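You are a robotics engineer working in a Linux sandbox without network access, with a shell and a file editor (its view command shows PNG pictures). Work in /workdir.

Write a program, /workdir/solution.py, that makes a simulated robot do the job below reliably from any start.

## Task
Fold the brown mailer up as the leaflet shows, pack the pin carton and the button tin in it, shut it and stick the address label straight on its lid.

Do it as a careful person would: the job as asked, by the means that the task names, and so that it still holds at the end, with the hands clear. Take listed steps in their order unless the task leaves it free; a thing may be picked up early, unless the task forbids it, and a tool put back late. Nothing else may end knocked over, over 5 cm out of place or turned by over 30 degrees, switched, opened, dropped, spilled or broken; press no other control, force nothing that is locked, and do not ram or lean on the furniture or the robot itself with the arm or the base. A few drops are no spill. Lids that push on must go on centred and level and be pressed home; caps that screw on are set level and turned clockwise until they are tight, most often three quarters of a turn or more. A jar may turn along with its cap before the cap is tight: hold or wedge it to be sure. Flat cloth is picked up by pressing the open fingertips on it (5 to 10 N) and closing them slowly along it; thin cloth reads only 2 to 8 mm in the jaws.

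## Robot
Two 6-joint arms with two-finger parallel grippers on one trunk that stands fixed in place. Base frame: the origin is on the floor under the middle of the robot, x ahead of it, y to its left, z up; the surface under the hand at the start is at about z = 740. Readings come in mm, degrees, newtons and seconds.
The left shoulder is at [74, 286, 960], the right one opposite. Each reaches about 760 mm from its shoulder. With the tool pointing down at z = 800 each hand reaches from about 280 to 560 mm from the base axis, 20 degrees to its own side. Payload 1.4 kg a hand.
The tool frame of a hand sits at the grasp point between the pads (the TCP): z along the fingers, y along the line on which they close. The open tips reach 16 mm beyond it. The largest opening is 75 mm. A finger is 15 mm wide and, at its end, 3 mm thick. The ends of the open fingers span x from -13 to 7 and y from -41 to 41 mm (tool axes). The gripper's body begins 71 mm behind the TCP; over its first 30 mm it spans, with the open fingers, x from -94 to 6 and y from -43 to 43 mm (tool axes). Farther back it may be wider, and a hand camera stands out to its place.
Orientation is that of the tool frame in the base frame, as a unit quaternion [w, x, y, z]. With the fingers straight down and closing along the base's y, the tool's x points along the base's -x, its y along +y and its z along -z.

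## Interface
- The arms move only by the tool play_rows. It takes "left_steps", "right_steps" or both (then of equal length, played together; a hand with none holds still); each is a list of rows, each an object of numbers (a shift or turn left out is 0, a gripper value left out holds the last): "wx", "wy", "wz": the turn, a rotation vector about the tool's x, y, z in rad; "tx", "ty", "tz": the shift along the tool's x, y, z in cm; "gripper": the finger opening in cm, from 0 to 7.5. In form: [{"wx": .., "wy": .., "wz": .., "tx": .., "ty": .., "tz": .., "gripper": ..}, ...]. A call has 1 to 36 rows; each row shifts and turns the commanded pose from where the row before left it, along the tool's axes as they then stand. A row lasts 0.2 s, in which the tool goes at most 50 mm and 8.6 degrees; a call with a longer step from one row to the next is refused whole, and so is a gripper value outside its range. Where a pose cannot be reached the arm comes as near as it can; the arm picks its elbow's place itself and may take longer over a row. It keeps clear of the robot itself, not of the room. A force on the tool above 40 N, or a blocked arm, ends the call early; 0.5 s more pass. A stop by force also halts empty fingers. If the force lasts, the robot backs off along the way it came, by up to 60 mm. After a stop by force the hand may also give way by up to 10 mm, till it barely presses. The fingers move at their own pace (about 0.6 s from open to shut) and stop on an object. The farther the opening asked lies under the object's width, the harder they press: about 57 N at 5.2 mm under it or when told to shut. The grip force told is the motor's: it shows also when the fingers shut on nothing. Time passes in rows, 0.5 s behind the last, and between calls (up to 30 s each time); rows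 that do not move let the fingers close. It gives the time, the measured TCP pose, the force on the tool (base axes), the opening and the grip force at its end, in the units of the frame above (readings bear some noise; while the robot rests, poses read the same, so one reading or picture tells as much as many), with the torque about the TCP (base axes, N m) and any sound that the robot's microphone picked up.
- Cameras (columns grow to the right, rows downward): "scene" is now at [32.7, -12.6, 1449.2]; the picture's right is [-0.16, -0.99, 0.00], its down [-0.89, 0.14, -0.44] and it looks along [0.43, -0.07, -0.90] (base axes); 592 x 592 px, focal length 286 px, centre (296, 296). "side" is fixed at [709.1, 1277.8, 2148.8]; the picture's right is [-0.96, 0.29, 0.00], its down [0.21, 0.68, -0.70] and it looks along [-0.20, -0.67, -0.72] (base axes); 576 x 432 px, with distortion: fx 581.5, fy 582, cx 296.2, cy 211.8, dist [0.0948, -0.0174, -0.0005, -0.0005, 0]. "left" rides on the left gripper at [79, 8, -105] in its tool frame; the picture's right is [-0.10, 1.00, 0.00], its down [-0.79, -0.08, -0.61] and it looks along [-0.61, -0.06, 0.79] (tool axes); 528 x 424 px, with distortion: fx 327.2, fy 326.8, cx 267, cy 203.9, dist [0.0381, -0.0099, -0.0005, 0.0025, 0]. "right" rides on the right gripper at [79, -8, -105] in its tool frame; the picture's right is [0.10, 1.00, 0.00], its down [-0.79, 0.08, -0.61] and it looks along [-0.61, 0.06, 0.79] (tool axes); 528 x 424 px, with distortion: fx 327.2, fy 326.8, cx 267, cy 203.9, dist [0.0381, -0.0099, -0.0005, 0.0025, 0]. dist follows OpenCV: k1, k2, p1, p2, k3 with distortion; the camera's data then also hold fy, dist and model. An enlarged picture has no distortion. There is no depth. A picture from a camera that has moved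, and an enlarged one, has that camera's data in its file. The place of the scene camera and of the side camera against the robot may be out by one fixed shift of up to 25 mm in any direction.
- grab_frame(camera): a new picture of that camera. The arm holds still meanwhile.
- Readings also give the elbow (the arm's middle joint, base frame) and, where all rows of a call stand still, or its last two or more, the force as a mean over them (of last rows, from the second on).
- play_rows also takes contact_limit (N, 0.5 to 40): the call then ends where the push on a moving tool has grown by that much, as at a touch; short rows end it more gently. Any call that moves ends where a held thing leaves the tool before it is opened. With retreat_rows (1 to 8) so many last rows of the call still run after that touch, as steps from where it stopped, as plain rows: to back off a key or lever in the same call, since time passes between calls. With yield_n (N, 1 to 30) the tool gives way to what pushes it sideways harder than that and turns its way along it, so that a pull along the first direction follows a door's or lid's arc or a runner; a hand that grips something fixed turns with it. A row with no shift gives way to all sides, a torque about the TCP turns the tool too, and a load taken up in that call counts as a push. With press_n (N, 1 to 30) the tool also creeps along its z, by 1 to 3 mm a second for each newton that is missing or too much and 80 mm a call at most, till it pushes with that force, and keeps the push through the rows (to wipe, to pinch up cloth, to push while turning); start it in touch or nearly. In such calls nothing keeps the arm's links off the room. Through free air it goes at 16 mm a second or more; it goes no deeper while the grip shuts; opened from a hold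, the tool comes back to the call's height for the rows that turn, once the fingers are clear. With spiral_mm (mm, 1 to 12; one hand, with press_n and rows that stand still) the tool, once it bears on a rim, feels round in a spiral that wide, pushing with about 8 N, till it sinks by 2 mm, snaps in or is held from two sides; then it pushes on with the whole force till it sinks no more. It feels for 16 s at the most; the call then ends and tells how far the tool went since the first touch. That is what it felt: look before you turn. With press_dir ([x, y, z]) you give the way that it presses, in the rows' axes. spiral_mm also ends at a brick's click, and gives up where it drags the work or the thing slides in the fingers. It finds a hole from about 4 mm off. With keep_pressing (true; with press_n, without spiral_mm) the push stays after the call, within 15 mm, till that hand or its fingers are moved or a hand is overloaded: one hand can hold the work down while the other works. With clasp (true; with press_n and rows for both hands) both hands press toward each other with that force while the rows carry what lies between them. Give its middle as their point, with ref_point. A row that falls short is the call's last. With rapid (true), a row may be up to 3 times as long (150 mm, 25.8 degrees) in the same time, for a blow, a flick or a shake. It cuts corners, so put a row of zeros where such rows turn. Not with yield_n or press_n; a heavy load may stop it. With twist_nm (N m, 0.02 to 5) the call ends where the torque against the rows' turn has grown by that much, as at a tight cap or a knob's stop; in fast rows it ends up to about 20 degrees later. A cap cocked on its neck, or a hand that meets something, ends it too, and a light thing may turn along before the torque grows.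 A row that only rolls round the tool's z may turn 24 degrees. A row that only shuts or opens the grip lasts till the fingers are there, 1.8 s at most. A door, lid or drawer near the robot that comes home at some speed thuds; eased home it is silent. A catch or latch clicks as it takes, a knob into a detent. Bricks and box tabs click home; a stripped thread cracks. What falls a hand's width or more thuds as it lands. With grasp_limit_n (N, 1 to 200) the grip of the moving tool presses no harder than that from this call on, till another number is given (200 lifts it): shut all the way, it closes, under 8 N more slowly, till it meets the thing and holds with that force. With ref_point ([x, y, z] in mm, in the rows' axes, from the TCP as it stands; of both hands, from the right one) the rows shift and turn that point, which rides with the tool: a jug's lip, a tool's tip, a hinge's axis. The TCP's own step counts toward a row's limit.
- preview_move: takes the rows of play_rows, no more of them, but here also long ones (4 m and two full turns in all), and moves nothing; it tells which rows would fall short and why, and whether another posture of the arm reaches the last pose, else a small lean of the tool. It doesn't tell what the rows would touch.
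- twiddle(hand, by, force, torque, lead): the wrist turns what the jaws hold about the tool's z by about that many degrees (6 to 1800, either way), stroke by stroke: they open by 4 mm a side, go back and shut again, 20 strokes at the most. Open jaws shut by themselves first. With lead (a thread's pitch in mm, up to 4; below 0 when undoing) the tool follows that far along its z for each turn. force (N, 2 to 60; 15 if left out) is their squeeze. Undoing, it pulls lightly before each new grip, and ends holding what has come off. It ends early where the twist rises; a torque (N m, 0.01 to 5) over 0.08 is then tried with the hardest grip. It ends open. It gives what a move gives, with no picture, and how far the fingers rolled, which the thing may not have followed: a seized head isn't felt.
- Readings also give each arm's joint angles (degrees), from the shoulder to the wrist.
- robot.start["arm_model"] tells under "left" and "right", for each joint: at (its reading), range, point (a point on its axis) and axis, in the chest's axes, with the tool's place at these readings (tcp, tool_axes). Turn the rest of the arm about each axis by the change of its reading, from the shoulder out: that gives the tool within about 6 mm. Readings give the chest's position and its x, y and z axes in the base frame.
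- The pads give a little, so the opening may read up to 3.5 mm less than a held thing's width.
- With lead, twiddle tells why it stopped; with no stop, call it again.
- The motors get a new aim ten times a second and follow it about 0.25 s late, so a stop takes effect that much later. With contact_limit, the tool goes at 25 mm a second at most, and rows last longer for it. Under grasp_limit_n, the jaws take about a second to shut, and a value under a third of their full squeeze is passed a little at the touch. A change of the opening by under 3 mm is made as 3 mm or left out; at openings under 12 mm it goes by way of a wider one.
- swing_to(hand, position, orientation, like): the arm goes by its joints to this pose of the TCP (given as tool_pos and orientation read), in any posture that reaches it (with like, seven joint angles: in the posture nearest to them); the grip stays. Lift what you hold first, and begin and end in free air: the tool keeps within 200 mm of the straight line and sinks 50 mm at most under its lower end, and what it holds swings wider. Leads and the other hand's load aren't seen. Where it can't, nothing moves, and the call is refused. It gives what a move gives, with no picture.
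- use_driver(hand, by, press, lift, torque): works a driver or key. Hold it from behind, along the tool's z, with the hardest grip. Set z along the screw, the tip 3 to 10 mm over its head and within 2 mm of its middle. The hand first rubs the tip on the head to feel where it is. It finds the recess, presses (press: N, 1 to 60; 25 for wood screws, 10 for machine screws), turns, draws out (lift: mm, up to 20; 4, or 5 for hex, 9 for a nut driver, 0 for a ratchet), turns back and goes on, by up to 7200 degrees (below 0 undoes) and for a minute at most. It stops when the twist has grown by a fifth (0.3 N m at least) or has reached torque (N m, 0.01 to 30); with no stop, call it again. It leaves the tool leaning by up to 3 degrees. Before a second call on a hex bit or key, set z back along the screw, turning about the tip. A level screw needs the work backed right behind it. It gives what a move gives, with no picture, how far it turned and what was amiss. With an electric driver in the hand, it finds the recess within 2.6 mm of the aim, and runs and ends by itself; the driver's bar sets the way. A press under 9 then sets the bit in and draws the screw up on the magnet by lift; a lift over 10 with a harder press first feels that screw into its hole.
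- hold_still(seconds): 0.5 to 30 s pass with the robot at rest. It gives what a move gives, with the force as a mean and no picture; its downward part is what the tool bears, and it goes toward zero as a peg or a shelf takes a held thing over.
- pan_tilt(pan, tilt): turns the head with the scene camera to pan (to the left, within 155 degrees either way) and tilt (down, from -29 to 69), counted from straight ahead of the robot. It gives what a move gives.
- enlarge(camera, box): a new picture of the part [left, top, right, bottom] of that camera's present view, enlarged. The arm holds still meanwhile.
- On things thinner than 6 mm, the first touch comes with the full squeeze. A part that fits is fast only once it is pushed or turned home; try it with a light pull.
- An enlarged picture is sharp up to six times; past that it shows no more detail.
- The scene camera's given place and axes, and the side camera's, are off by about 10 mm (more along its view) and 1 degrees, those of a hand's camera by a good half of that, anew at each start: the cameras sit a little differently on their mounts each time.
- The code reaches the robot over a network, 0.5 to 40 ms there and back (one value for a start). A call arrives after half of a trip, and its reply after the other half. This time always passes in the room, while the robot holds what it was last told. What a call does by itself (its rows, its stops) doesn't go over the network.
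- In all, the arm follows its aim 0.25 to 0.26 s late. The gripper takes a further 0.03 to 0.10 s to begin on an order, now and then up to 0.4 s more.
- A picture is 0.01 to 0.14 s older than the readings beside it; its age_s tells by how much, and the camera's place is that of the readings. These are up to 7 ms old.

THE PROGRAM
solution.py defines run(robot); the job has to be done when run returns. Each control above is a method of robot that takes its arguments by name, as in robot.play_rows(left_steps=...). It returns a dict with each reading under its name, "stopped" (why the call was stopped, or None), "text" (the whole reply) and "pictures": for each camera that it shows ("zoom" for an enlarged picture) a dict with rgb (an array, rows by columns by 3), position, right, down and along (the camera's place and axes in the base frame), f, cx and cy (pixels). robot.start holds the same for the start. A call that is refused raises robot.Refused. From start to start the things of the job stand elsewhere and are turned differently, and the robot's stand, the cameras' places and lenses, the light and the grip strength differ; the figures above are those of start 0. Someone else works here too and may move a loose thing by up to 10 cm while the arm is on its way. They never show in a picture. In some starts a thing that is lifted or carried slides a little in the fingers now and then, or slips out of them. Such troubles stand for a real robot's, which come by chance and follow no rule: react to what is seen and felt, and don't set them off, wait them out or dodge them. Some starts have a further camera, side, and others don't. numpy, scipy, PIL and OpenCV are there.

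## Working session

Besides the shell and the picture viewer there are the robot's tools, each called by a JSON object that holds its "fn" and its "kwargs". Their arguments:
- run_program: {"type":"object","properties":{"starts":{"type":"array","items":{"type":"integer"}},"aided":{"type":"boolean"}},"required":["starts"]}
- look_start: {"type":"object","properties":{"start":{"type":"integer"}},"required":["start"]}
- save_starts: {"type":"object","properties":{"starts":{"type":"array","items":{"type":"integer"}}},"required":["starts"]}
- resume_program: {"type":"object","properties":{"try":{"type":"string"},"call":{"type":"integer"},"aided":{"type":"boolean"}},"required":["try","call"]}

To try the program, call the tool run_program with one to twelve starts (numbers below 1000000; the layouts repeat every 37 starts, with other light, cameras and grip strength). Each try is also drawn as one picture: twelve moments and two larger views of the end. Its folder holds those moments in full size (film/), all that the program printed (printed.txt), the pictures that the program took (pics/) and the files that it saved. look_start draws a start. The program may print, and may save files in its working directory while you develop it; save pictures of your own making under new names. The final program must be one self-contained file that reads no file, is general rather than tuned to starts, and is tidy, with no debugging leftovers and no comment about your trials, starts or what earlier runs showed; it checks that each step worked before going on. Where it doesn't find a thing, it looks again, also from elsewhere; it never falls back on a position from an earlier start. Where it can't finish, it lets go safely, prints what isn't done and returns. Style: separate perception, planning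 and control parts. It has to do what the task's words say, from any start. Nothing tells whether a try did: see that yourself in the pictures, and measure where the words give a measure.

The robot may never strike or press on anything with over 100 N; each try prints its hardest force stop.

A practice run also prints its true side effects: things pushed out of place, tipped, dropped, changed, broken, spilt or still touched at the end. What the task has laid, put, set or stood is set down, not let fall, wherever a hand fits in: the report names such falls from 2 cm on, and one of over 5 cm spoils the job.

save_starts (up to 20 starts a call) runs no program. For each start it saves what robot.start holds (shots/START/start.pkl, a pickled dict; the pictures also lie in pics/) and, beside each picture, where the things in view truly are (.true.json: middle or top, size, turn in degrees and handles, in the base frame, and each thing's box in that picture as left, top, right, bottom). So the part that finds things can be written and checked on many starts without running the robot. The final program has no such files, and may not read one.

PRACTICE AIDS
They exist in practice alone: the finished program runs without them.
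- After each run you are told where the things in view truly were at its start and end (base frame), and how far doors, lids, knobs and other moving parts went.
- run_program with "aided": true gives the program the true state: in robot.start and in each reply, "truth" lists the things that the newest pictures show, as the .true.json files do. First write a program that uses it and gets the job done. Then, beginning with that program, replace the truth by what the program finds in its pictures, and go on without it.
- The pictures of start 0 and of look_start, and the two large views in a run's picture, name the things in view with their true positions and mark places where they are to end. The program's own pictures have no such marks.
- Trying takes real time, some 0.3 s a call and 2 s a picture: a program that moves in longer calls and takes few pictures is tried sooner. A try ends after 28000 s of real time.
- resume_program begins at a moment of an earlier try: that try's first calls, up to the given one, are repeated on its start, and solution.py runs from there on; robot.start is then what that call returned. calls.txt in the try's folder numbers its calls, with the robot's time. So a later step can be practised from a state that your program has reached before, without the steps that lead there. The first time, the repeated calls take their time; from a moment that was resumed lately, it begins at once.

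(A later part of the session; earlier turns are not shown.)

```bash
cd /workdir && cat src/e_strokes.py
```

```text
# =========================================================================== planning: the strokes

RAISED = 20  # degrees from which on a finger gets under a flap
# Where along its crease, and how far out, a flat flap has a free edge.
EDGES = {"front": list(product((-65, -35, 35, 65), [57.6])), "back": [(-102, 55.5), (102, 55.5)]}
# Where along its crease and how far out a raised flap can be pinched, with the hand's heading and pitch.
EAR_GRIPS = [(x, 38, heading, pitch) for x, heading in ((-124, 0), (124, 180)) for pitch in (46, 50, 53)]
GRIPS = {"front": list(product((-55, 0, 55), [32], (0, 180), (0, 25, 45))) + EAR_GRIPS, "back": EAR_GRIPS,
         "tuck": list(product((-25, 25), [30], (0, 180), (0, 25, 45))),
         "wingR": [(-14, 30, 180, -pitch) for pitch in (20, 32, 44)], "wingL": [(14, 30, 0, -pitch) for pitch in (20, 32, 44)],
         **dict.fromkeys(("innerL", "innerR"), list(product([0], [32], (0, 180), (0, 25, 45))))}


def sprung_back(degrees):
    """What a crease keeps of a fold at which it was held for some seconds."""
    return max(0, 0.62 * (degrees - 14))


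def lowest_corner(pitch, y=0.0):
    """Point of a fingertip that touches first."""
    return TIP + [np.clip(pitch, -6.5, 6.5), y, 0]


def over_flap(degrees, radius, x=0.0):
    """Point of a crease's frame that lies on the flap when it is folded that far."""
    return np.array([x, radius * cosd(degrees), radius * sind(degrees)])


def presses(mailer, force=10):
    """Ways to hold the mailer down with two spread fingertips."""
    spots = [(x, 0) for x in (0, -45, 45, -125, 125, -170, 170, -198, 198)] + [(0, 150), (0, -70), (0, 80)]
    flat = [Prism(np.eye(4), HULLS[name], CARD) for name in PANELS if mailer.lies_flat(name)]
    strokes = []
    for (x, y), heading, pitch in product(spots, range(0, 360, 30), (8, 20, 28, 36)):
        R, tip, opening = attitude(heading, pitch), lowest_corner(pitch), 50 if abs(x) == 45 else 70
        tips = np.array([x, y, 0]) + np.outer([-1, 1], R[:, 1]) * (opening / 2 + 7)
        if np.min([solid.distance(tips) for solid in flat], 0).max() <= 0:
            def at(z, back=0):
                return tool_at(np.array([x, y, z]) - back * R[:, 2], R, tip)
            above, on = Step(at(25, 50), opening, 25), Step(at(1), opening, 5)
            strokes.append(Stroke([above, Step(at(8), opening, 25), on, on._replace(force=-force * EZ, foot=tip)],
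                                  [on, Step(at(12), opening, 8), above], tips, (), -np.hypot(x, y) / 30))
    return roomy(strokes, mailer, 6)


def side_grips(mailer, held=None):
    """Ways to hold the mailer by a finished side wall, in another shape if that is given."""
    strokes, held = [], held or mailer
    for (letter, x), heading, pitch in product((("L", -89.9), ("R", 89.9)), (90, -90), (0, 15, 28, 40)):
        if mailer.side_is_home(letter):
            R = attitude(heading, pitch)
            above, on = (tool_at(np.array([x, -10, 34]) - back * R[:, 2], R) for back in (85, 0))
            tipped = held.folded("base") @ on
            foot = apply(inverse(tipped), [93.3 * np.sign(held["heel"]), 0, 0])
            strokes.append(Stroke([Step(above, 36), Step(on, 36, exact=True), Step(on, 0, wait=0.2),
                                   Step(tipped, 0, force=-4 * EZ, foot=foot, shape=held)],
                                  [Step(on, 0), Step(on, 36, wait=0.2), Step(above, 36)], (), side_panels(letter), 10))
    return roomy(strokes, mailer)


def rim_presses(mailer):
    """Ways to hold the mailer down by the top of a side wall, clear of the lid's wings."""
    strokes = []
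    for x, y, heading, pitch, lean in product((-91, 91), (-15, 10), (90, -90), (0, 20, 35), (30, 38)):
        R = turn(EY, lean * np.sign(x)) @ attitude(heading, pitch)
        above, near, on = (Step(tool_at(np.array([x, y, z]) - back * R[:, 2], R, lowest_corner(pitch)), 0)
                           for z, back in ((70, 60), (68, 0), (60, 0)))
        work = [above, near._replace(exact=True), on._replace(pace=3), on._replace(pace=5, force=-20 * EZ)]
        strokes.append(Stroke(work, [on._replace(pace=5), near, above], [x, y, 0], side_panels("R" if x > 0 else "L")))
    return roomy(strokes, mailer)


def with_holds(mailer, strokes, within=250):
    """The strokes, and the ways in which the other hand can hold the mailer without meeting what they fold."""
    shapes = {step.shape for stroke in strokes[:1] for step in stroke.steps if step.shape}
    moved = [solid for shape in shapes for name, solid in zip(PANELS, shape.solids)
             if not np.allclose(shape.folded(name), mailer.folded(name))]
    options = side_grips(mailer) + presses(mailer, 15)
    held = [hold.work[-1] for hold in options]
    room = clearance(Arm.hand_balls(np.array([step.pose for step in held]), [step.opening for step in held]), moved)
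    holds = [hold for hold, each in zip(options, room) if each > 8 and abs(hold.poses[2, 0, 3]) < within]
    return strokes, holds


def handles(mailer, names=EDGES):
    """Ways to take the mailer by a wall that is off the table."""
    strokes = side_grips(mailer)
    for name in names:
        if mailer[name] > RAISED and mailer.lies_flat(PANELS[name][0]):
            strokes += pinch_folds(mailer, name, {max(mailer[name], 60), 90}, wait=0)
    return strokes


def lifts(mailer, name, tops=(58, 50, 42, 34)):
    """Ways to raise a low flap: one fingertip stands at its crease, the other takes its edge, and the hand rolls."""
    C, now = mailer.crease(name), max(mailer[name], 0)
    if name == "back":
        tops = [min(68, 74 - now)]  # with a low back wall the lid's weight would tip the mailer
    strokes = []
    for (x, length), heading, pitch, top in product(EDGES[name], (0, 180), (0, 10, 18), tops):
        span, inner = length * cosd(now) + 2, -cosd(heading) / 2
        if name == "back" and x * inner > 0:
            x += np.sign(x) * 0.6 * now  # a finger widens upward, and must not meet the lid

        def at(roll, z, opening, y=-3):
            R = turn(EX, roll) @ attitude(heading, pitch)
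            return C @ tool_at(np.array([x, y, z]), R, lowest_corner(pitch, inner * opening))

        def rolled(roll, press, squeeze, wait=0, share=1):
            return Step(at(roll, 1.4, span), span - 12, 6, wait, squeeze, -press * C[:3, :3] @ [0, 0.1, 1],
                        lowest_corner(pitch, inner * span * share), shape=mailer.but(**{name: now + roll + 3}))
        wide, loose, kept = span + 9, min(75, span + 16), mailer.but(**{name: sprung_back(now + top + 4)})
        work = [Step(at(-2.8, 60, wide, -6), wide), Step(at(-2.8, 6, wide, -6), wide, 20, exact=True),
                Step(at(-2.8, 1, wide, -6), wide, 3), rolled(-2.8, 26, 14, 0, 0.7)._replace(opening=wide),
                rolled(-2.8, 26, 14, 0.6, 0.7), rolled(min(top - 5, 28), 26, 14), rolled((top + min(top, 28)) / 2, 22, 8),
                rolled(top, 28 - top / 5, 8, 7)]
        rest = max(0, kept[name] - now - 3)
        leave = [rolled(rest, 12, 8), rolled(rest, 4, 200, 0.6)._replace(opening=loose, pose=at(rest, 1.4, loose)),
                 Step(at(rest, 25, loose), loose, 8, shape=kept), Step(at(0, 75, loose), loose, 20, shape=kept)]
        strokes.append(Stroke(work, leave, apply(C, [x, -3, 0]), hanging_on(name), top - pitch / 2))
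    return roomy(strokes, mailer)


def gripped(mailer, name):
    """The mailer once a flap is between shut fingers, which cannot lie as low as the flap can."""
    return mailer.but(**{name: mailer[name] + max(0, 33 - mailer.slope(name))})


def pinches(mailer, name, course, way_back, wait=0, press=0, merit=0):
    """Ways to take a flap by its faces and to lead the mailer through the shapes of a course and of the way back."""
    first = gripped(mailer, name)
    under = 57 * sind(first[name] - mailer[name]) + np.interp(first.slope(name), [33, 70], [7, 12]) + 2 * abs(mailer["heel"])
    nearest = ((under + 3) * cosd(first.slope(name)) + 1 - first.crease(name)[2, 3]) / sind(first.slope(name))
    reach = 90 if any(abs(mailer[each]) > 15 for each in hanging_on(name)[1:] if "ear" in each) else 140
    strokes = []
    for x, radius, heading, pitch in (grip for grip in GRIPS[name] if abs(grip[0]) < reach):
        radius = max(radius, nearest + 7 * sind(pitch))

        def at(shape, opening, back=0, **options):
            angle = shape[name]
            R = turn(EX, angle - 90) @ attitude(heading, pitch)
            spot = over_flap(angle, radius, x) + over_flap(angle + 90, max(0, opening / 2 - under)) - back * R[:, 2]
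            return Step(shape.crease(name) @ tool_at(spot, R), opening, shape=shape, **options)
        work = [at(first, under + 16, 70)._replace(shape=mailer), at(first, under + 16, exact=True), at(first, 0, wait=0.2)]
        work += [at(shape, 0, force=-press * EZ if press else None) for shape in course]
        work[-1] = work[-1]._replace(wait=wait)
        if course[-1]["heel"]:
            work[-1] = work[-1]._replace(foot=apply(inverse(work[-1].pose), [93.3 * np.sign(course[-1]["heel"]), -54, 0]))
        leave = [at(shape, 0) for shape in way_back]
        leave += [leave[-1]._replace(opening=26, wait=0.2), leave[-1]._replace(opening=30, pose=leave[-1].pose @ frame(-70 * EZ))]
        strokes.append(Stroke(work, leave, (), hanging_on(name), merit))
    return roomy(strokes, mailer)


def pinch_folds(mailer, name, tops, wait=8):
    """Ways to fold a pinched flap on, and to hold it there while the crease takes its set."""
    first, strokes = gripped(mailer, name), []
    for top in tops:
        folded, kept = mailer.but(**{name: top}), mailer.but(**{name: max(first[name], sprung_back(top))})
        strokes += pinches(mailer, name, first.towards(folded, 8), folded.towards(kept, 4), wait, merit=-top / 4)
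    return strokes


def wall_nudges(mailer, name):
    """Ways to lean a wall in until its ears stand on the base."""
    if name == "front":
        return pinches(mailer, name, [mailer.but(front=95)], [mailer.but(front=88)], 2)
    leaning = mailer.but(back=90, lid=mailer["lid"] + 9, tuck=mailer["tuck"] + 3)
    return pushes(mailer, "tuck", mailer.towards(leaning, 3), leaning.towards(mailer.but(back=82), 2), [(-30, 34), (30, 34)], 3)


def wall_holds(mailer, held):
    """Ways to hold the mailer in a shape by a finished side wall, or else by its front wall."""
    kept = mailer.but(front=max(mailer["front"], 86))
    return side_grips(mailer, held) + pinches(mailer, "front", mailer.towards(held, 2), [kept], press=5)


def side_lifts(mailer, letter):
    """Ways to draw an outer wall up by its inner wall, which the other hand tips off the table."""
    outer, inner, far = "outer" + letter, "inner" + letter, "outer" + "LR".replace(letter, "")
    held = mailer.but(front=91, heel=8 if letter == "L" else -8, **{far: max(mailer[far], 8)})
    up, kept = (held.but(**{outer: angle, inner: 4}) for angle in (90, sprung_back(90)))
    strokes = pinches(held, inner, gripped(held, inner).towards(up, 8), up.towards(kept, 3), 3)
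    return strokes, wall_holds(mailer, held)


def pushes(mailer, name, course, way_back, spots, wait):
    """Ways to push a flap through a course with the shut fingertips, at one of the spots (along its crease, out)."""
    shapes, top = [mailer] + course + way_back, len(course)
    creases, angles = np.array([shape.crease(name) for shape in shapes]), np.array([shape[name] for shape in shapes])
    normals = np.array([C[:3, :3] @ over_flap(angle + 90, 1) for C, angle in zip(creases, angles)])
    rests = [max(angles[0], sprung_back(angle)) for angle in np.maximum.accumulate(angles)]
    torques = CREASE_SPRING * crease_length(name) * np.maximum(angles - rests, 0)
    shares, strokes = (angles - angles[0]) / (angles[top] - angles[0]), []
    for heading, lean, swing, twist in product(range(0, 360, 24), (25, 40, 55), (0, 35), range(0, 360, 40)):
        R = turn(creases[0, :3, 0], swing * shares) @ attitude(heading, lean) @ turn(EZ, twist)
        facing = np.einsum("nij,ni->nj", R, normals)
        for rank, (x, radius) in enumerate(spots if facing[0, 2] > -0.4 and facing[top, 2] > 0 else ()):
            def at(i, off=0, rise=0, **options):
                off += CARD / 2 + np.abs(facing[i]) @ [6.5, 3, 0]
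                spot = apply(creases[i], over_flap(angles[i], radius, x)) - off * normals[i] + rise * (EZ - R[i, :, 2]) / 2
                return Step(tool_at(spot, R[i]), 0, force=normals[i] * torques[i] / radius, shape=shapes[i], **options)
            work = [at(0, 20, 70), at(0, 20)] + [at(i) for i in range(top)] + [at(top, wait=wait)]
            leave = [at(i) for i in range(top + 1, len(shapes) - 1)] + [at(-1, 7), at(-1, 9, 70)]
            strokes.append(Stroke(work, leave, (), [name], -swing / 10 - 10 * rank))
    return roomy(strokes, mailer, 6)


def ear_pushes(mailer, name, top):
    """An ear is best pushed low down, where that does not bend its wall back."""
    folded, kept = mailer.but(**{name: top}), mailer.but(**{name: sprung_back(top) - 12})
    spots = [(height * np.sign(mailer.crease(name)[2, 0]), 37) for height in (-12, 4)]
    return pushes(mailer, name, mailer.towards(folded, 6), folded.towards(kept, 3), spots, 6)


def roll_overs(mailer, letter):
    """Ways to roll a raised side over the ears and to press it home, while the other hand keeps the front upright.

    The leading fingertip rides on the inner wall; the trailing one comes to lie outside the outer wall.
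    """
    holds, mailer = wall_holds(mailer, mailer.but(front=91)), mailer.but(front=91)
    side, (outer, top, inner) = 1 if letter == "R" else -1, side_panels(letter)[:3]
    now, curl = mailer[outer], mailer[top] + mailer[inner]

    def riding(upright, curled, roll, off=CARD / 2, out=190):
        more = max(0, curled - curl)
        bend = min(90, mailer[top] + 0.7 * more)
        shape = mailer.but(**{outer: upright, top: bend, inner: curl + more - bend})
        x, _, z = apply(shape.folded(inner), [side * out, 0, -off]) * [side, 1, 1]
        opening = (4 - (x - 93.3) * sind(upright) + z * cosd(upright)) / sind(upright + roll)
        return x, z, roll, np.clip(opening, 45, 70), shape

    def scooping(upright, radius, roll, off):
        _, x, z = over_flap(upright, radius) + over_flap(upright - 90, off) + over_flap(180 - roll, 75)
        return 93.3 + x, z, roll, 75, mailer.but(**{outer: upright})

    if curl < 78:
        way = [riding(now, 0, 40, 60), riding(now, 0, 40, 18), riding(now + 8, curl + 22, 40),
               riding(75, curl + 22, 40), riding(90, curl + 28, 38), riding(90, max(80, curl + 28), 33)]
    else:
        roll = np.clip(90 - now, 30, 55)
        way = [scooping(now, 115, roll, 8), scooping(now, 36, roll, 7), scooping(72, 46, 38, 1), scooping(90, 44, 38, 2)]
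    way.append(riding(90, max(115, curl + 10), 20, out=196))
    way += [(x, z, 0, opening, mailer.but(**{outer: 90, top: 90, inner: angle}))
            for x, z, opening, angle in ((62, 26, 35, 52), (63, 8, 33, 66))]
    home, strokes = mailer.but(**{outer: 90, top: 90, inner: 90}), []
    for pitch in (26, 34, 42):
        def at(x, z, roll, opening, shape=home, press=0, **options):
            R = attitude(90, pitch, side * roll)
            tip = lowest_corner(pitch, side * opening / 2)
            return Step(tool_at(np.array([side * x, -4, z]), R, tip), opening, force=-press * EZ, foot=tip, shape=shape,
                        **options)
        work = [at(*way[0]), at(*way[1], exact=True)] + [at(*row, pace=8) for row in way[2:-1]] + [at(*way[-1], pace=8, wait=3)]
        work.append(at(86.9, 12, 0, 6, pace=5, wait=0.2))
        for snug in (8, 8.5, 7.5):  # sliding down the double wall draws the tabs into their slots
            work += [at(81.9, 12, 0, 16, wait=0.2), at(81.9, 16, 0, 16), at(89.9 - snug / 2, 16, 0, snug, wait=0.2),
                     at(89.9 - snug / 2, 14, 0, snug, press=27, pace=8), at(89.9 - snug / 2, 6, 0, snug)]
        work += [at(79.9, 10, 0, 20, wait=0.2), at(77.5, 70, 0, 20, pace=30, wait=0.2), at(87.5, 70, 0, 0),
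                 at(87.5, 59, 0, 0, pace=3), at(88.5, 59, 0, 0, press=24, pace=6, wait=0.6)]
        strokes.append(Stroke(work, [at(88.5, 60, 0, 0), at(88.5, 110, 0, 0)], [side * 85, 0, 0], side_panels(letter)))
    return roomy(strokes, mailer), holds


def wing_squeezes(mailer, letter):
    """Ways to lay a half folded wing flat on the lid: the fingers slide astride the lid's side, and shut."""
    name, side = "wing" + letter, 1 if letter == "R" else -1
    flat, strokes = mailer.but(**{name: 171}), []
    for pitch in (38, 48, 58):
        def at(shape, off=0, back=0, **options):
            angle, R = shape[name], turn(EX, -90) @ attitude(90 + 90 * side, pitch)
            _, x, z = over_flap(angle, 34) + over_flap(angle - 90, off + CARD / 2)
            behind = np.interp(angle, [80, 110], [7, CARD / 2]) + off / 3
            spot = np.array([side * (82.3 + x), 178, (z - behind) / 2]) - back * R[:, 2]
            return Step(shape.folded("lid") @ tool_at(spot, R, TIP - 5 * EX), z + behind, 8, shape=shape, **options)
        kept = mailer.but(**{name: 92})
        work = [at(mailer, 12, 60), at(mailer, 12, exact=True)] + [at(shape) for shape in [mailer] + mailer.towards(flat, 6)]
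        work.append(work[-1]._replace(opening=0, wait=8))
        leave = [at(shape) for shape in flat.towards(kept, 4)] + [at(kept, 8), at(kept, 12, 60)]
        strokes.append(Stroke(work, leave, (), [name, "lid", "tuck"]))
    return roomy(strokes, mailer)


def tuck_ins(mailer):
    """Ways to lower the lid by its tuck flap, which is pushed in as far as needed to pass behind the front wall."""
    course = [mailer.but(lid=max(lid, min(mailer["lid"], 55)), tuck=max(tuck, mailer["tuck"] + 3))
              for lid, tuck in ((14, 0), (28, 68), (42, 85), (53, 112), (62, 113), (68, 110))]
    return pushes(mailer, "tuck", course, [mailer.but(lid=67, tuck=103)], [(0, 28)], 1)


def lid_presses(mailer):
    """Ways to press the lid home."""
    shut, strokes = mailer.but(lid=91, tuck=89), []
    for heading, pitch in product(range(0, 360, 30), (10, 25)):
        def at(shape, up=0, **options):
            spot = apply(shape.folded("lid"), [0, 200, -CARD / 2]) + up * EZ
            return Step(tool_at(spot, attitude(heading, pitch), lowest_corner(pitch)), 0, 6, shape=shape, **options)
        work = [at(mailer, 60), at(mailer, 10)] + [at(shape) for shape in mailer.towards(shut, 3)]
        strokes.append(Stroke(work + [at(shut, force=-14 * EZ, wait=8)], [at(shut), at(shut, 70)], [0, -34, 0], ["lid"]))
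    return roomy(strokes, mailer)


def item_grip(pitch, heading=0):
    """Tool frame, against an item's middle, in which the fingers lie against its long sides."""
    return tool_at(np.array([-5 * cosd(heading), 0, -4.5]), attitude(heading, pitch), lowest_corner(pitch))


def item_picks(mailer, item, squeeze=0):
    """Ways to pick an item up such that the hand fits between the mailer's front and its lid."""
    strokes, T = [], inverse(mailer.base) @ item.T
    for pitch, heading in product((27, 31, 35), (0, 180)):
        def at(up, opening, **options):
            return Step(frame(up * EZ) @ T @ item_grip(pitch, heading), opening, **options)
        work = [at(60, 75), at(24, 75, exact=True), at(0, 75, pace=6), at(0, 0, squeeze=squeeze, wait=1.6)]
        strokes.append(Stroke(work, [at(22, 0, squeeze=squeeze, pace=6)], merit=-3 * abs(pitch - 31)))
    return strokes


def item_drops(mailer, grip, width, squeeze, x):
    """Ways to set a held item down lengthwise on the mailer's floor."""
    strokes = []
    for yaw in (90, -90):
        def at(up, opening=0, aside=0, **options):
            spot = [x - aside * np.sign(x), 2.5 - max(0, up - 70) / 2, CARD / 2 + ITEM_HEIGHT / 2 + up]
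            return Step(frame(spot, turn(EZ, yaw)) @ grip, opening or width, squeeze=squeeze, **options)
        work = [at(95), at(66, exact=True), at(10, pace=8), at(-1, pace=3)]
        strokes.append(Stroke(work, [at(0, width + 7, 1, wait=0.6), at(24, width + 7, 1, pace=6), at(95, width + 7, 8)], [x, 0, 0],
                              side_panels("R" if x > 0 else "L")))
    return roomy(strokes, mailer)


def item_slides(mailer, item, shift):
    """Ways to slide an item over the table under two fingertips."""
    strokes, T = [], inverse(mailer.base)
    for heading, pitch in product(range(0, 360, 30), (7, 25, 42)):
        def at(share, up, press=0, pull=0, pace=8):
            tip, force = lowest_corner(pitch), press * (pull * unit(shift) - EZ)
            pose = tool_at(item.T[:3, 3] + share * shift + (ITEM_HEIGHT / 2 + up) * EZ, attitude(heading, pitch), tip)
            return Step(T @ pose, 24, pace, force=T[:3, :3] @ force, foot=tip)
        work = [at(0, 50), at(0, 8)._replace(exact=True), at(0, 0, 4, pace=3), at(0, 0, 4, 0.5), at(1, 0, 4, 0.5), at(1, 0, 4)]
        strokes.append(Stroke(work, [at(1, 0), at(1, 50)]))
    return strokes
```

```bash
cd /workdir && cat src/f_control.py src/g_job.py dev/h.py dev/lib.py exp/t8.py exp/t9.py
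```

```text
# =========================================================================== control: moving the arms

def eased(count):
    """Where, counted in rows of full pace, a move of so many rows is after each row if it starts and ends softly."""
    speeds = np.r_[0.2, 0.55, np.ones(max(0, count - 1)), 0.6, 0.28, 0.08]
    return np.cumsum(speeds) / speeds.sum() * count


class Motion:
    """Plays joint paths as rows, allowing for the joints' friction, and keeps the arms' state up to date."""

    DRAG = np.radians([0.05, 0.18, 0.15, 0.48, 0.52, 0.5])
    clicks = 0
    GIVE = np.radians([0.19, 0.2, 0.16, 5, 5, 6.4]) / 1000  # how far each joint yields to a torque of 1 N mm

    def __init__(self, robot):
        self.robot = robot
        self.arms = [Arm(robot.start, hand) for hand in HANDS]
        self.command = {hand: tool_frame(robot.start, hand) for hand in HANDS}
        self.asked = {arm.hand: arm.opening for arm in self.arms}
        self.lead = {hand: np.zeros(6) for hand in HANDS}
        self.reply = robot.start
        self.clicks = 0

    def read(self, reply):
        """Take each arm's joint angles from the rounded readings of its joints and of its tool together."""
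        self.reply = reply
        for arm in self.arms:
            rough, told = np.radians(reply[arm.hand + "_joint angles"])[JOINTS], tool_frame(reply, arm.hand)
            T, points, axes = linkage(rough, arm.side)
            J = np.vstack([np.cross(axes, T[:3, 3] - points).T / 80, axes.T, np.eye(6)])
            miss = np.r_[(told[:3, 3] - T[:3, 3]) / 80, rotvec(told[:3, :3] @ T[:3, :3].T), np.zeros(6)]
            q = rough + np.linalg.lstsq(J, miss, rcond=None)[0]
            arm.way = np.clip(arm.way + (q - arm.q) / np.radians(0.2), -1, 1)
            arm.q, arm.opening = q, reply[arm.hand + "_gripper_width"]

    def rebase(self, *arms):
        """After a stop the robot's commands lie where the tools are."""
        for arm in arms:
            self.command[arm.hand], self.lead[arm.hand] = tool_frame(self.reply, arm.hand), np.zeros(6)
            self.asked[arm.hand], arm.aim = None, arm.q.copy()

    def trim(self, arm, share):
        """Put a share of a free arm's miss down to the robot's command lying elsewhere than thought."""
        told, aimed = linkage(np.array([arm.q, arm.aim]), arm.side)[0]
        command, twist = self.command[arm.hand], rotvec(told @ inverse(aimed))
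        self.command[arm.hand] = frame(command[:3, 3] + share * (told - aimed)[:3, 3],
                                       rot(share * twist / 2) @ command[:3, :3])

    def row(self, arm, q, opening):
        hand, limit = arm.hand, np.radians(0.3)
        self.lead[hand] = np.clip(self.lead[hand] + 2 * (q - arm.aim), -self.DRAG, self.DRAG)
        goal = linkage(np.clip(q + self.lead[hand], LOW + limit, HIGH - limit), arm.side)[0]
        far, angle = gap(self.command[hand], goal)
        goal = blend(self.command[hand], goal, 1 / max(1, far / 49, angle / 8.4))
        step = inverse(self.command[hand]) @ goal
        self.command[hand], arm.aim = goal, np.array(q)
        row = dict(zip(("wx", "wy", "wz", "tx", "ty", "tz"), map(float, np.r_[rotvec(step), step[:3, 3] / 10])))
        if opening is not None and opening != self.asked[hand]:
            self.asked[hand] = opening
            row["gripper"] = float(np.clip(opening / 10, 0, 7.5))
        return row

    def play(self, arm, track, carrying=False, **options):
        """Play a track of (joint readings, opening); False if the robot stopped early.

        Card that gives way between the fingers ends a call as a lost load does, so the track is then taken up again.
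        """
        while track:
            size = int(np.ceil(len(track) / np.ceil(len(track) / 36)))
            rows = [self.row(arm, *row) for row in track[:size]]
            self.read(self.robot.play_rows(**{arm.hand + "_steps": rows}, **options))
            text = self.reply["text"]
            self.clicks += sum(line.count("click") for line in text.splitlines() if line.startswith("heard"))
            if self.reply["stopped"]:
                other = self.arms[arm is self.arms[0]]
                held, emptied = other.aim, re.search(r"row (\d+).*held thing left", text)
                self.rebase(*self.arms)
                if carrying or not emptied or not self.play(other, [(held, None)] * 2, carrying=True):
                    return False
                size = int(emptied[1])
            elif "now the measured" in text or "out of reach" in text:
                self.rebase(arm)
                return False
            track = track[size:]
        return True

    def glide(self, arm, rows, openings, wait=0, **options):
        """Play rows of joint readings with a soft start and end; the fingers move by 4 mm or more at a time."""
        opening = arm.opening if self.asked[arm.hand] is None else self.asked[arm.hand]
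        table = np.vstack([np.r_[arm.aim, opening], np.c_[rows, np.broadcast_to(openings, len(rows))]])
        track, last = [], table[-1, -1]
        for *q, wanted in np.transpose([np.interp(eased(len(rows)), range(len(table)), column) for column in table.T]):
            if abs(wanted - opening) >= 4 or abs(wanted - last) < 0.01:
                opening = last if abs(wanted - last) < 4 else wanted
            track.append((q, opening))
        return self.play(arm, track + track[-1:] * round(wait / 0.2), **options)

    def settle(self, arm, within=0.9):
        """Correct the command of an arm that stands in free air until its tool is where it was sent."""
        for _ in range(3):
            far, angle = gap(arm.aimed, arm.pose)
            if far < within and angle < 0.8:
                return
            self.trim(arm, 0.9)
            self.lead[arm.hand] = np.clip(self.lead[arm.hand] + (arm.aim - arm.q) / 2, -self.DRAG, self.DRAG)
            self.play(arm, [(arm.aim, None)] * 2)

    def loaded(self, arm, step, base):
        """The pose to aim at for the tool to stay at a step's pose and to exert its force there."""
        pose = base @ step.pose
        if step.force is None:
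            return pose
        q = arm.reach(pose)[0]
        T, points, axes = linkage(q, arm.side)
        return arm.pose_at(q + self.GIVE * (np.cross(axes, apply(T, step.foot) - points) @ base[:3, :3] @ step.force))

    def follow(self, arm, steps, base):
        """Take a hand through steps that are given against base; False if the robot stopped early."""
        poses, openings = [arm.aimed], [arm.opening if self.asked[arm.hand] is None else self.asked[arm.hand]]
        for step, following in zip(steps, steps[1:] + [None]):
            if arm.reach(base @ step.pose)[1] < -3:
                raise Trouble(f"the {arm.hand} arm cannot reach")
            part = between(poses[-1], self.loaded(arm, step, base), step.pace, 6)
            poses += list(part)
            openings += list(np.linspace(openings[-1], step.opening, len(part) + 1)[1:])
            if following and following.squeeze == step.squeeze and not (step.wait or step.exact):
                continue
            if not self.glide(arm, arm.reach(np.array(poses[1:]))[0], openings[1:], step.wait, grasp_limit_n=step.squeeze):
                return False
            if step.exact:
                self.settle(arm)
            poses, openings = poses[-1:], openings[-1:]
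        return True


# =========================================================================== control: the job

class Job:
    """Does the steps one after the other, and looks after each whether it has worked."""

    def __init__(self, robot):
        self.motion = Motion(robot)
        self.arms = self.motion.arms
        self.world = World()
        self.planner = Planner(self.world, self.arms)

    @property
    def mailer(self):
        return self.world.mailer

    def travel(self, arm, goal, opening):
        """Take an arm through free air to the joint readings goal."""
        for _ in range(3):
            if np.abs(goal - arm.aim).max() < 1e-3:
                return
            narrow = min(opening, arm.opening)
            rows = self.planner.path(arm, goal, narrow)
            if self.motion.glide(arm, np.vstack([rows, goal]), [narrow] * len(rows) + [opening]):
                return self.motion.trim(arm, 0.7)
            self.back_off(arm)
        raise Trouble(f"the {arm.hand} arm is blocked")

    def carry(self, arm, pose, load):
        """Take a hand and the points of its load to a pose; False if the robot stopped on the way."""
        rows = self.planner.path(arm, arm.reach(pose)[0], arm.opening, load)
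        return self.motion.glide(arm, rows, 0, carrying=True)

    def park(self, arm):
        self.travel(arm, self.planner.parked(arm), 75)

    def approach(self, arm, stroke, base):
        first = stroke.work[0]
        self.travel(arm, arm.reach(base @ first.pose)[0], first.opening)

    def back_off(self, arm):
        """Let go, and draw the fingers out the way they point."""
        opening = min(75, arm.opening + 16) if arm.opening > 1 else 0
        for _ in range(3):
            out = frame(15 * EZ) @ arm.aimed @ frame(-65 * EZ)
            self.motion.play(arm, [(arm.aim, opening)] * 3, grasp_limit_n=200)
            if self.motion.glide(arm, arm.reach(between(arm.aimed, out, 12, 6))[0], opening):
                return

    def work(self, arm, steps, base):
        """Follow steps, and back off if that fails."""
        done = self.motion.follow(arm, steps, base)
        if not done:
            self.back_off(arm)
        return done

    def perform(self, plan):
        """Do a stroke, with the other hand holding the mailer or out of the way."""
        base, (arm, stroke, helper, hold) = self.mailer.base, plan
        self.park(arm if hold else self.planner.other(arm))
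        if hold:
            self.approach(helper, hold, base)
            if not self.work(helper, hold.work[1:], base):
                return
            self.world.mailer = hold.work[-1].shape or self.mailer
        self.approach(arm, stroke, base)
        if self.work(arm, stroke.work[1:], base) and self.work(arm, stroke.leave, base):
            self.world.mailer = stroke.leave[-1].shape or self.mailer
        if hold:
            self.park(arm)
            self.work(helper, hold.leave, base)
            self.world.mailer = self.mailer.but(heel=0)

    def prepare(self, what, ways):
        """A plan for one of the strokes that ways gives, the mailer being slid to where it can be made."""
        for _ in range(9):
            strokes, holds = ways()
            plan = self.planner.here(strokes, holds)
            if plan:
                return plan
            drag = self.planner.shift(strokes, holds)
            if not drag:
                break
            plan, place = drag
            self.perform(plan)
            self.world.mailer = self.mailer.but(place)
            self.look()
        raise Trouble("there is no room on the table for " + what)

    def achieve(self, what, done, ways, tries=4):
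        """Repeat the strokes that ways gives until done says so."""
        for _ in range(tries):
            if not done():
                self.perform(self.prepare(what, ways))
                self.look()
        if not done():
            raise Trouble(what + " did not work")

    def raise_walls(self):
        for name in ("front", "back"):
            self.achieve(f"lifting the {name} wall", lambda: self.mailer[name] > RAISED,
                         lambda: (lifts(self.mailer, name), None), 6)
        for name, top in (("back", 147), ("front", 144)):
            self.achieve(f"folding the {name} wall", lambda: self.mailer[name] > 74,
                         lambda: (pinch_folds(self.mailer, name, [top]), None))

    def turn_ears(self):
        for name in ("back_earR", "front_earR", "back_earL", "front_earL"):
            self.achieve("turning an ear in", lambda: self.mailer[name] > 68,
                         lambda: with_holds(self.mailer, ear_pushes(self.mailer, name, 145)))

    def close_side(self, letter):
        def ways():
            if self.mailer["outer" + letter] < 32:
                return side_lifts(self.mailer, letter)
            if self.mailer["back"] < 82:
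                return wall_nudges(self.mailer, "back"), None
            return roll_overs(self.mailer, letter)
        self.achieve("closing a side", lambda: self.mailer.side_is_home(letter), ways, 8)

    def pack(self, name, x, squeeze):
        width, things = ITEMS[name][1], self.world.things
        for _ in range(8):
            self.look_for(name)
            if self.mailer.holds(things[name]):
                del things[name]
                return
            self.prepare("packing", lambda: (item_drops(self.mailer, item_grip(31), width, squeeze, x), None))
            drops = item_drops(self.mailer, item_grip(31), width, squeeze, x)
            arms = [arm for arm in self.arms if self.planner.here(drops, spare=ITEMS, arms=[arm])]
            plan = self.planner.here(item_picks(self.mailer, things[name], squeeze), spare=[name], arms=arms)
            if plan:
                self.transfer(name, plan, x, squeeze)
            else:
                plan, shift = self.planner.fetch(name)
                self.perform(plan)
                things[name] = things[name].at(frame(shift) @ things[name].T)
        raise Trouble(f"packing the {name} did not work")

    def transfer(self, name, plan, x, squeeze):
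        arm, width, base = plan.arm, ITEMS[name][1], self.mailer.base
        self.perform(plan)
        if abs(arm.opening - width) > 6:
            self.work(arm, [step._replace(opening=75) for step in plan.stroke.work[::-1]], base)
            return
        item = self.world.things.pop(name)
        grip = self.look_at_load(arm, name, inverse(item.T) @ base @ plan.stroke.work[-1].pose)
        drop = self.planner.here(item_drops(self.mailer, grip, width, squeeze, x), spare=ITEMS, arms=[arm]).stroke
        self.carry(arm, base @ drop.poses[0], apply(inverse(grip), item.outline - ITEM_HEIGHT / 2 * EZ))
        self.work(arm, drop.steps[1:], base)
        self.world.things[name] = item.at(base @ drop.work[-1].pose @ inverse(grip))

    def fold_wing(self, letter):
        def ways():
            if self.mailer[name] < 45:
                return pinch_folds(self.mailer, name, [108]), rim_presses(self.mailer)
            return wing_squeezes(self.mailer, letter), rim_presses(self.mailer)
        name = "wing" + letter
        self.achieve("folding a wing", lambda: self.mailer[name] > 88, ways)

    def shut_lid(self):
        def ways():
            if self.mailer["tuck"] < 30:
                return pinch_folds(self.mailer, "tuck", [78]), rim_presses(self.mailer)
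            if self.mailer["lid"] < 63 or self.mailer["tuck"] < 85:
                return tuck_ins(self.mailer), rim_presses(self.mailer)
            return lid_presses(self.mailer), None
        self.achieve("shutting the lid", lambda: self.mailer["lid"] > 86, ways, 6)

# ---- dev harness
import pickle,time,re,base64,zlib,io
np.set_printoptions(suppress=True,linewidth=200,precision=1,legacy="1.25")
CAL={1:([0.07,-0.01,0.36,3.23,0.05,-3.15,-0.43,0.37,0.23,6.5,1.9,3.8,26.9,-3.3,-2.],[0.01,-0.08,0.41,-1.35,-0.31,3.97,0.36,-0.06,0.21,-3.8,6.7,-0.1,9.3,-6.3,-0.1]),
9:([-0.15,0.01,-0.08,-1.3,-0.35,-0.18,0.01,0.24,0.24,-1.8,-2.9,-1.9,8.,-1.4,-0.5],[-0.79,-0.17,0.67,-0.85,-2.54,0.03,-0.2,-0.32,-0.17,-3.2,0.5,8.5,13.6,-4.9,-0.6]),
28:([0.46,0.14,-0.11,-2.08,-0.43,1.72,0.28,-0.09,-0.14,0.1,-2.5,1.3,7.5,4.9,0.8],[-0.04,-0.21,0.01,1.6,0.8,-2.35,-0.62,0.2,-0.08,5.2,-1.,-1.2,19.,2.5,-3.8])}
HOME={1: [483.0, -1.0], 9: [393.0, 115.0], 28: [403.0, -1.0]}
NM={'front wall':'front','back wall':'back','lid':'lid','tuck flap':'tuck'}
for a,b in (('left','L'),('right','R')):
    NM.update({a+' outer wall':'outer'+b,a+' wall top':'top'+b,a+' inner wall':'inner'+b,a+' back ear':'back_ear'+b,a+' front ear':'front_ear'+b,a+' lid wing':'wing'+b})
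def sh(f): return ' '.join(f"{k.replace('front_ear','fe').replace('back_ear','be').replace('outer','o').replace('inner','i').replace('top','t').replace('wing','w')}={v:.0f}" for k,v in f.items() if abs(v)>1.5)
class Spy:
    def __init__(s,r): s.r=r; s.start=r.start; s.n=0; s.tr={}; s.ang={}; s.note(r.start); s.ims=[]; s.cams={}; s.t=0
    def note(s,r):
        s.seen={}; s.t=r.get('time_s',getattr(s,'t',0))
        for t in r.get('truth',[]):
            s.tr[t['name']]=t
            if t['name'][13:] in NM: s.seen[NM[t['name'][13:]]]=t['now']
        s.ang.update(s.seen)
    def __getattr__(s,k):
        def f(**kw):
            s.n+=1; r=getattr(s.r,k)(**kw); s.note(r)
            if k=='play_rows':
                ex=[l for l in r['text'].split('\n') if l and not re.match(r'(left_|right_|time_s|chest|head|left joints|right joints|truth|stops so far)',l)]
                if ex: print('   !',s.n,str(ex)[:230])
            return r
        return f
    def mailer(s):
        b=s.tr['brown mailer']; return Mailer([*b['centre'][:2],b['yaw']],**s.ang)
    def pic(s,tag,cams=('scene','side'),c=None,rad=200):
        c=apply(s.mailer().base,[0,20,50]) if c is None else c
        for cam in cams:
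            if cam in HANDS: im=s.grab_frame(camera=cam)['pictures'][cam]['rgb']
            else:
                if cam not in s.cams:
                    try: s.cams[cam]=s.grab_frame(camera=cam)['pictures'][cam]
                    except Exception: s.cams[cam]=None
                p=s.cams[cam]
                if p is None: continue
                d=c-p['position'];z=d@p['along'];u=d@p['right']/z*p['f']+p['cx'];v=d@p['down']/z*p['f']+p['cy'];w=rad/z*p['f']
                im=s.enlarge(camera=cam,box=[int(u-w),int(v-w*.75),int(u+w),int(v+w*.75)])['pictures']['zoom']['rgb']
            im=cv2.cvtColor(im,cv2.COLOR_RGB2BGR);h=im.shape[0];k=min(h,int(im.shape[1]*.75));im=cv2.resize(im[(h-k)//2:(h+k)//2],(400,300),interpolation=cv2.INTER_AREA)
            cv2.putText(im,tag,(3,14),0,.5,(0,255,255),1);s.ims.append(im)
    def done(s):
        if s.ims:
            n=min(4,len(s.ims))
            ims=s.ims+[0*s.ims[0]]*(-len(s.ims)%n);cv2.imwrite('m.png',np.vstack([np.hstack(ims[i:i+n]) for i in range(0,len(ims),n)]))
class P_(pickle.Pickler):
    def persistent_id(s,o):
        if isinstance(o,Spy): return 'spy'
        if isinstance(o,type) and globals().get(o.__name__) is o and o.__module__==__name__: return o.__name__
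class U_(pickle.Unpickler):
    def persistent_load(s,k): return s.spy if k=='spy' else globals()[k]
SUM=[]; QLOG=[]
def say(*a): print(*a); SUM.append(' '.join(map(str,a)))
STATE=None; VERBOSE=False; PICS=None
def stepwise(mo,spy):
    f=Motion.follow
    def follow(self,arm,steps,base,**kw):
        if not VERBOSE or len(steps)>30: return f(self,arm,steps,base,**kw)
        for st in steps:
            old=dict(spy.ang); ok=f(self,arm,[st],base,**kw); r=self.reply; m=spy.mailer(); iB=inverse(m.base)
            print(f"    {spy.n} {arm.hand[0]} tip={apply(iB@arm.pose,TIP).round()} e={(iB[:3,:3]@(apply(arm.pose,TIP)-apply(arm.aimed,TIP))).round()} F={(iB[:3,:3]@r[arm.hand+'_ft_force']).round()} w={arm.opening:.0f}/{r[arm.hand+'_finger_force']:.0f} B={apply(inverse(base),m.base[:3,3])[:2].round()},{wrap(m.place[2]-bearing(base[:3,0])):.0f},{spy.tr['brown mailer']['tilt']}",sh({k:v for k,v in spy.seen.items() if abs(v-old.get(k,0))>1}))
            if PICS and len(steps)>3: spy.pic(str(spy.n),PICS,rad=150)
            if not ok: return False
        return True
    Motion.follow=follow
class DevJob(Job):
    def save(s,tag=''):
        b=io.BytesIO(); r=s.motion.reply; s.motion.reply={k:v for k,v in r.items() if k!='pictures'}
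        P_(b).dump((s.__dict__,s.spy.n,s.spy.tr,s.spy.ang)); open(f'ck{s.spy.n}.txt','w').write('STATE='+repr(base64.b64encode(zlib.compress(b.getvalue())))+'\n')
    def perform(s,plan,*a,**k):
        T=plan.stroke.poses[0]; print(f"  do {plan.arm.hand} z={T[:3,2].round(1)} at={T[:3,3].round()} n={len(plan.stroke.steps)}",'hold '+str(plan.hold.poses[2][:3,3].round()) if plan.hold else '',f'cpu={time.process_time():.0f}')
        return Job.perform(s,plan,*a,**k)
class TruthJob(DevJob):
    def setup(s,start=None):
        if start is None: start=min(HOME,key=lambda k:norm(np.array(HOME[k])-s.spy.tr['brown mailer']['centre'][:2]))
        for a,c in zip(s.arms,CAL[start]):
            a.offsets=np.radians(c[:6]); a.mount_error=np.r_[np.radians(c[6:9]),c[9:12]]; a.shift=np.array(c[12:]); a.LEAN=small_frame(np.radians([-.12,-.8,-.12,0,0,0]))
        tr=s.spy.tr; W=s.world
        for n in ('pin carton','button tin'):
            t=tr[n]; W.things[n]=Prism(level_frame([*t['centre'][:2],t['yaw']],748.5),rectangle(*t['size'][:2]),17)
        t=tr['address label']; W.things['feeder']=Prism(level_frame([*t['centre'][:2],t['yaw']],777.5)@frame([0,28,0]),rectangle(120,143),75)
        W.things['leaflet']=Prism(frame([790,30,880]),rectangle(60,420),280)
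        W.edge=np.array([1,0,-320.]); W.mailer=s.spy.mailer()
    def look(s):
        for _ in range(1): s.spy.grab_frame(camera='scene')
        s.world.mailer=s.spy.mailer(); say(f"#{s.spy.n} t={s.spy.t:.0f}",s.mailer.place,sh(s.mailer.folds),'TILT' if s.spy.tr['brown mailer']['tilt']>3 else ''); s.save()
        if s.spy.tr['brown mailer']['tilt']>8: raise Trouble('tilted')
    def look_for(s,n):
        s.look(); t=s.spy.tr[n]; s.world.things[n]=Prism(level_frame([*t['centre'][:2],t['yaw']],t['centre'][2]),rectangle(*t['size'][:2]),17)
        T=inverse(s.mailer.base)@s.world.things[n].T; say('  ',n,t['centre'],t['yaw'],t['tilt'],'in mailer',T[:3,3],round(bearing(T[:3,0])))
    def look_at_load(s,arm,n,grip):
        print('  grip',arm.opening,s.motion.reply[arm.hand+'_finger_force']); return grip
def run(robot):
    spy=Spy(robot); job=JOB(spy); job.spy=spy; t0=time.time(); stepwise(job.motion,spy)
    if STATE:
        u=U_(io.BytesIO(zlib.decompress(base64.b64decode(STATE)))); u.spy=spy
        d,spy.n,tr,ang=u.load(); job.__dict__.update(d); spy.tr={**tr,**spy.tr}; spy.ang={**ang,**spy.ang}
    try: main(job,spy)
    except Exception:
        import traceback; print(traceback.format_exc()[-400:] if 'Trouble' not in traceback.format_exc()[-100:] else traceback.format_exc()[-80:])
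    spy.done(); print('real',round(time.time()-t0),'cpu',round(time.process_time()))
def once(j,ways):
    n=[0]; p=j.perform
    def done():
        return n[0]>0
    def perform(plan):
        p(plan)
        if plan.stroke in S[0]: n[0]+=1
    S=[None]
    def w():
        s,h=ways(); S[0]=s; return s,h
    j.perform=perform; sv=j.save
    def save():
        del j.perform,j.save; sv(); j.perform=perform; j.save=save
    j.save=save
    try: j.achieve('x',done,w)
    finally: del j.perform,j.save
import sys,pickle,re,glob,json,time
for _f in sorted(glob.glob('/workdir/src/*.py')): exec(compile(open(_f).read(),_f,'exec'))
np.set_printoptions(suppress=True,linewidth=200,precision=1,legacy="1.25")
def layout(i):
    o={}
    for f in glob.glob(f'/workdir/shots/{i}/pics/*.true.json'):
        d=json.load(open(f)); d=d if isinstance(d,list) else d.get('things',d)
        for t in d: o[t['name']]=t
    return o
def shot(i): return pickle.load(open(f'/workdir/shots/{i}/start.pkl','rb'))
def offline(i,edge=300,leaf=760):
    st=shot(i);tr=layout(i);W=World()
    for n in ('pin carton','button tin'):
        if n in tr: t=tr[n]; W.things[n]=Prism(level_frame([*t['centre'][:2],t['yaw']],748.5),rectangle(*t['size'][:2]),17)
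    if 'address label' in tr: t=tr['address label']; W.things['feeder']=Prism(level_frame([*t['centre'][:2],t['yaw']],777.5)@frame([0,28,0]),rectangle(120,143),75)
    W.things['leaflet']=Prism(frame([leaf+30,30,880]),rectangle(60,420),280)
    W.edge=np.array([1,0,-float(edge)]); b=tr['brown mailer']; W.mailer=Mailer([*b['centre'][:2],b['yaw']])
    return W,Planner(W,[Arm(st,h) for h in HANDS])
def settle_plan(W,P,ways,say=True):
    for k in range(8):
        t=time.time();s,h=ways(W.mailer);p=P.here(s,h)
        if p:
            if say: print(' ok',p.arm.hand,p.stroke.poses[0][:3,2],p.stroke.poses[0][:3,3],W.mailer.place,'hold' if p.hold else '',p.hold.poses[2][:3,3] if p.hold else '',round(time.time()-t,1))
            return p
        p,pl=P.shift(s,h)
        if say: print('   drag',p.arm.hand,pl,'lift' if (pl==W.mailer.place).all() else 'press' if p.stroke.work[-1].force is not None else 'grip',round(time.time()-t,1))
        W.mailer=(p.stroke.leave[-1].shape or W.mailer).but(pl)
    raise Trouble('drags')
def selfcheck(st,m):
    out=[]
    for s,p in zip(st.steps,Arm.hand_balls(st.poses,st.openings)):
        R=Arm.RADII[:len(p)]; sh=s.shape or m
        d=np.array([(so.distance(p)-R)+np.where((np.arange(len(p))<34)&(n in st.touches or sh.lies_flat(n)),999,0) for n,so in zip(PANELS,sh.solids)]); a,b=np.unravel_index(d.argmin(),d.shape)
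        out.append(f"{d.min():.0f}:{list(PANELS)[a]}/{b}")
    return ' '.join(out)
def reachmap(P,S,arm=1,rs=range(300,640,40),step=15):
    a=P.arms[arm]; print('yaw-bearing ',' '.join(f'{y:4d}' for y in range(-180,180,step)))
    for r in rs:
        b=-30*a.side; pl=np.array([[a.shoulder[0]+r*cosd(b),a.shoulder[1]+r*sind(b),y+b] for y in range(-180,180,step)])
        sl=np.max([P.slack(a,st,level_frame(pl,741.4)) for st in S],0); print(f'{r:11d} ',' '.join(f'{s:4.0f}' if s>2.5 else '   .' for s in sl))
def load_ck(run,n):
    import io,zlib,base64
    class U(pickle.Unpickler):
        def persistent_load(s,k): return globals().get(k)
    g={}; exec(open(f'/workdir/runs/{run}/ck{n}.txt').read(),g)
    return U(io.BytesIO(zlib.decompress(base64.b64decode(g['STATE'])))).load()[0]
def placemap(P,S,H=None,xs=(380,440,500,560),ys=(-80,0,80),step=20,margin=0):
    th=P.world.things; P.world.things={}; e=P.world.edge; P.world.edge=np.array([1,0,-320.])
    print('     yaw ',' '.join(f'{y:4d}' for y in range(-180,180,step)))
    for x in xs:
        for y in ys:
            out=[]
            for yaw in range(-180,180,step):
                p=P.choose(S,H,level_frame([[x,y,yaw]],741.4),margin)[1]
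                out.append('   '+(p.arm.hand[0] if p else '.'))
            print(f'{x:4d} {y:4d}',' '.join(out))
    P.world.things=th; P.world.edge=e
def chk(P,S,H=None): p=P.here(S,H); print(len(S),H and len(H),P.here(S) is not None,p and (p.arm.hand,p.stroke.poses[2][:3,2]),p and p.hold and p.hold.poses[2][:3,2:].T.ravel()); return p
def pairs(P,S,H):
    b=P.world.mailer.base
    def fit(X): return [(a,s,P.try_stroke(a,s,b,0)) for a in P.arms for s in X if P.slack(a,s,b[None])[0]>2.5 and P.try_stroke(a,s,b,0) is not None]
    out=[]
    for (a,s,B),(h,t,O) in product(fit(S),fit(H)):
        if a is not h:
            D=norm(B[:,:,None]-O[len(t.work)-1])-Arm.RADII[:,None]-Arm.RADII
            out.append((D.min().round(),np.unravel_index(D.argmin(),D.shape),a.hand,s.poses[2][:3,2],t.poses[2][:3,2:].T.ravel()))
    for o in sorted(out,key=lambda o:-o[0])[:4]: print(o)
JOB=TruthJob
def main(j,spy):
    if not STATE: j.setup()
    j.look()
    j.raise_walls(); j.turn_ears()
    j.close_side('R'); j.close_side('L')
    if 'button tin' in j.world.things: j.pack('button tin',34,12)
    if 'pin carton' in j.world.things: j.pack('pin carton',-32,6)
    spy.pic('p')
    j.fold_wing('R'); j.fold_wing('L'); spy.pic('w')
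    j.shut_lid(); spy.pic('s')
    spy.hold_still(seconds=30); j.look()
JOB=TruthJob
def main(j,spy):
    global VERBOSE
    j.setup(); j.look()
    VERBOSE=True
    once(j,lambda:(lifts(j.mailer,'front'),None))
```

View /workdir/start0/pics/000_scene.png

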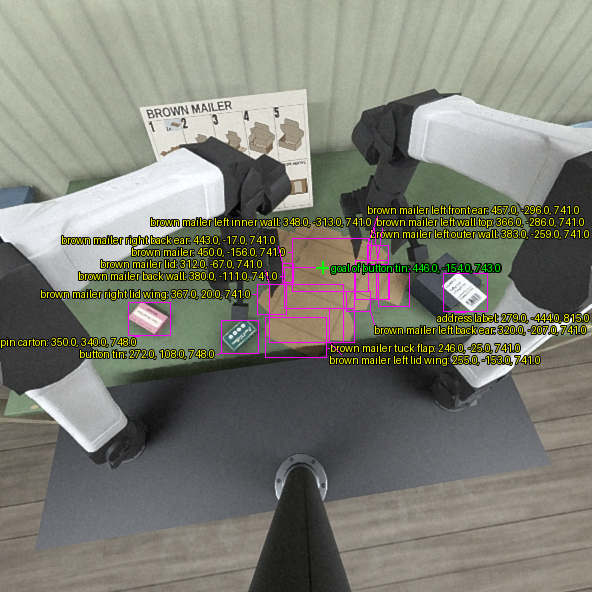

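```bash
cd /workdir && cat runs/075_start9/printed.txt | cut -c1-220 | head -40; ls runs | tail -8; ls exp old
```

```text
#1 t=0 [393. 115. -86.]  
  do left z=[ 0.  0. -1.] at=[-65. -83.  74.] n=12  cpu=1
    4 l tip=[-65. -82.   4.] e=[-0. -0. -0.] F=[-1.  0.  3.] w=69/0 B=[0. 0.],0,0 
    5 l tip=[-65. -82.   0.] e=[0. 0. 1.] F=[-1.  0.  5.] w=69/0 B=[0. 0.],0,0 
    6 l tip=[-64. -84.  -3.] e=[-17.   1.   8.] F=[-1. -3. 30.] w=69/0 B=[0. 0.],0,0 
    7 l tip=[-64. -82.  -3.] e=[-17.   1.   8.] F=[-1. -3. 29.] w=63/14 B=[-0. -2.],0,0 
   ! 8 ['stopped in row 9 (left hand): the force on the tool passed its limit at 42 N (the readings are from after the stop); the commanded pose is now the measured one']
    8 l tip=[-64. -79.   6.] e=[0. 0. 0.] F=[ 3.  1. 14.] w=62/11 B=[-0. -2.],0,0 front=13
#11 t=34 [392. 116. -86.]  
real 30 cpu 2
070_start28
071_start28
072_start28
073_start28
074_start1
074_start28
074_start9
075_start9
exp:
t1.py
t2.py
t3.py
t4.py
t5.py
t6.py
t7.py
t8.py
t9.py

old:
exp
src
src_c4
src_c5
src_pressn
```

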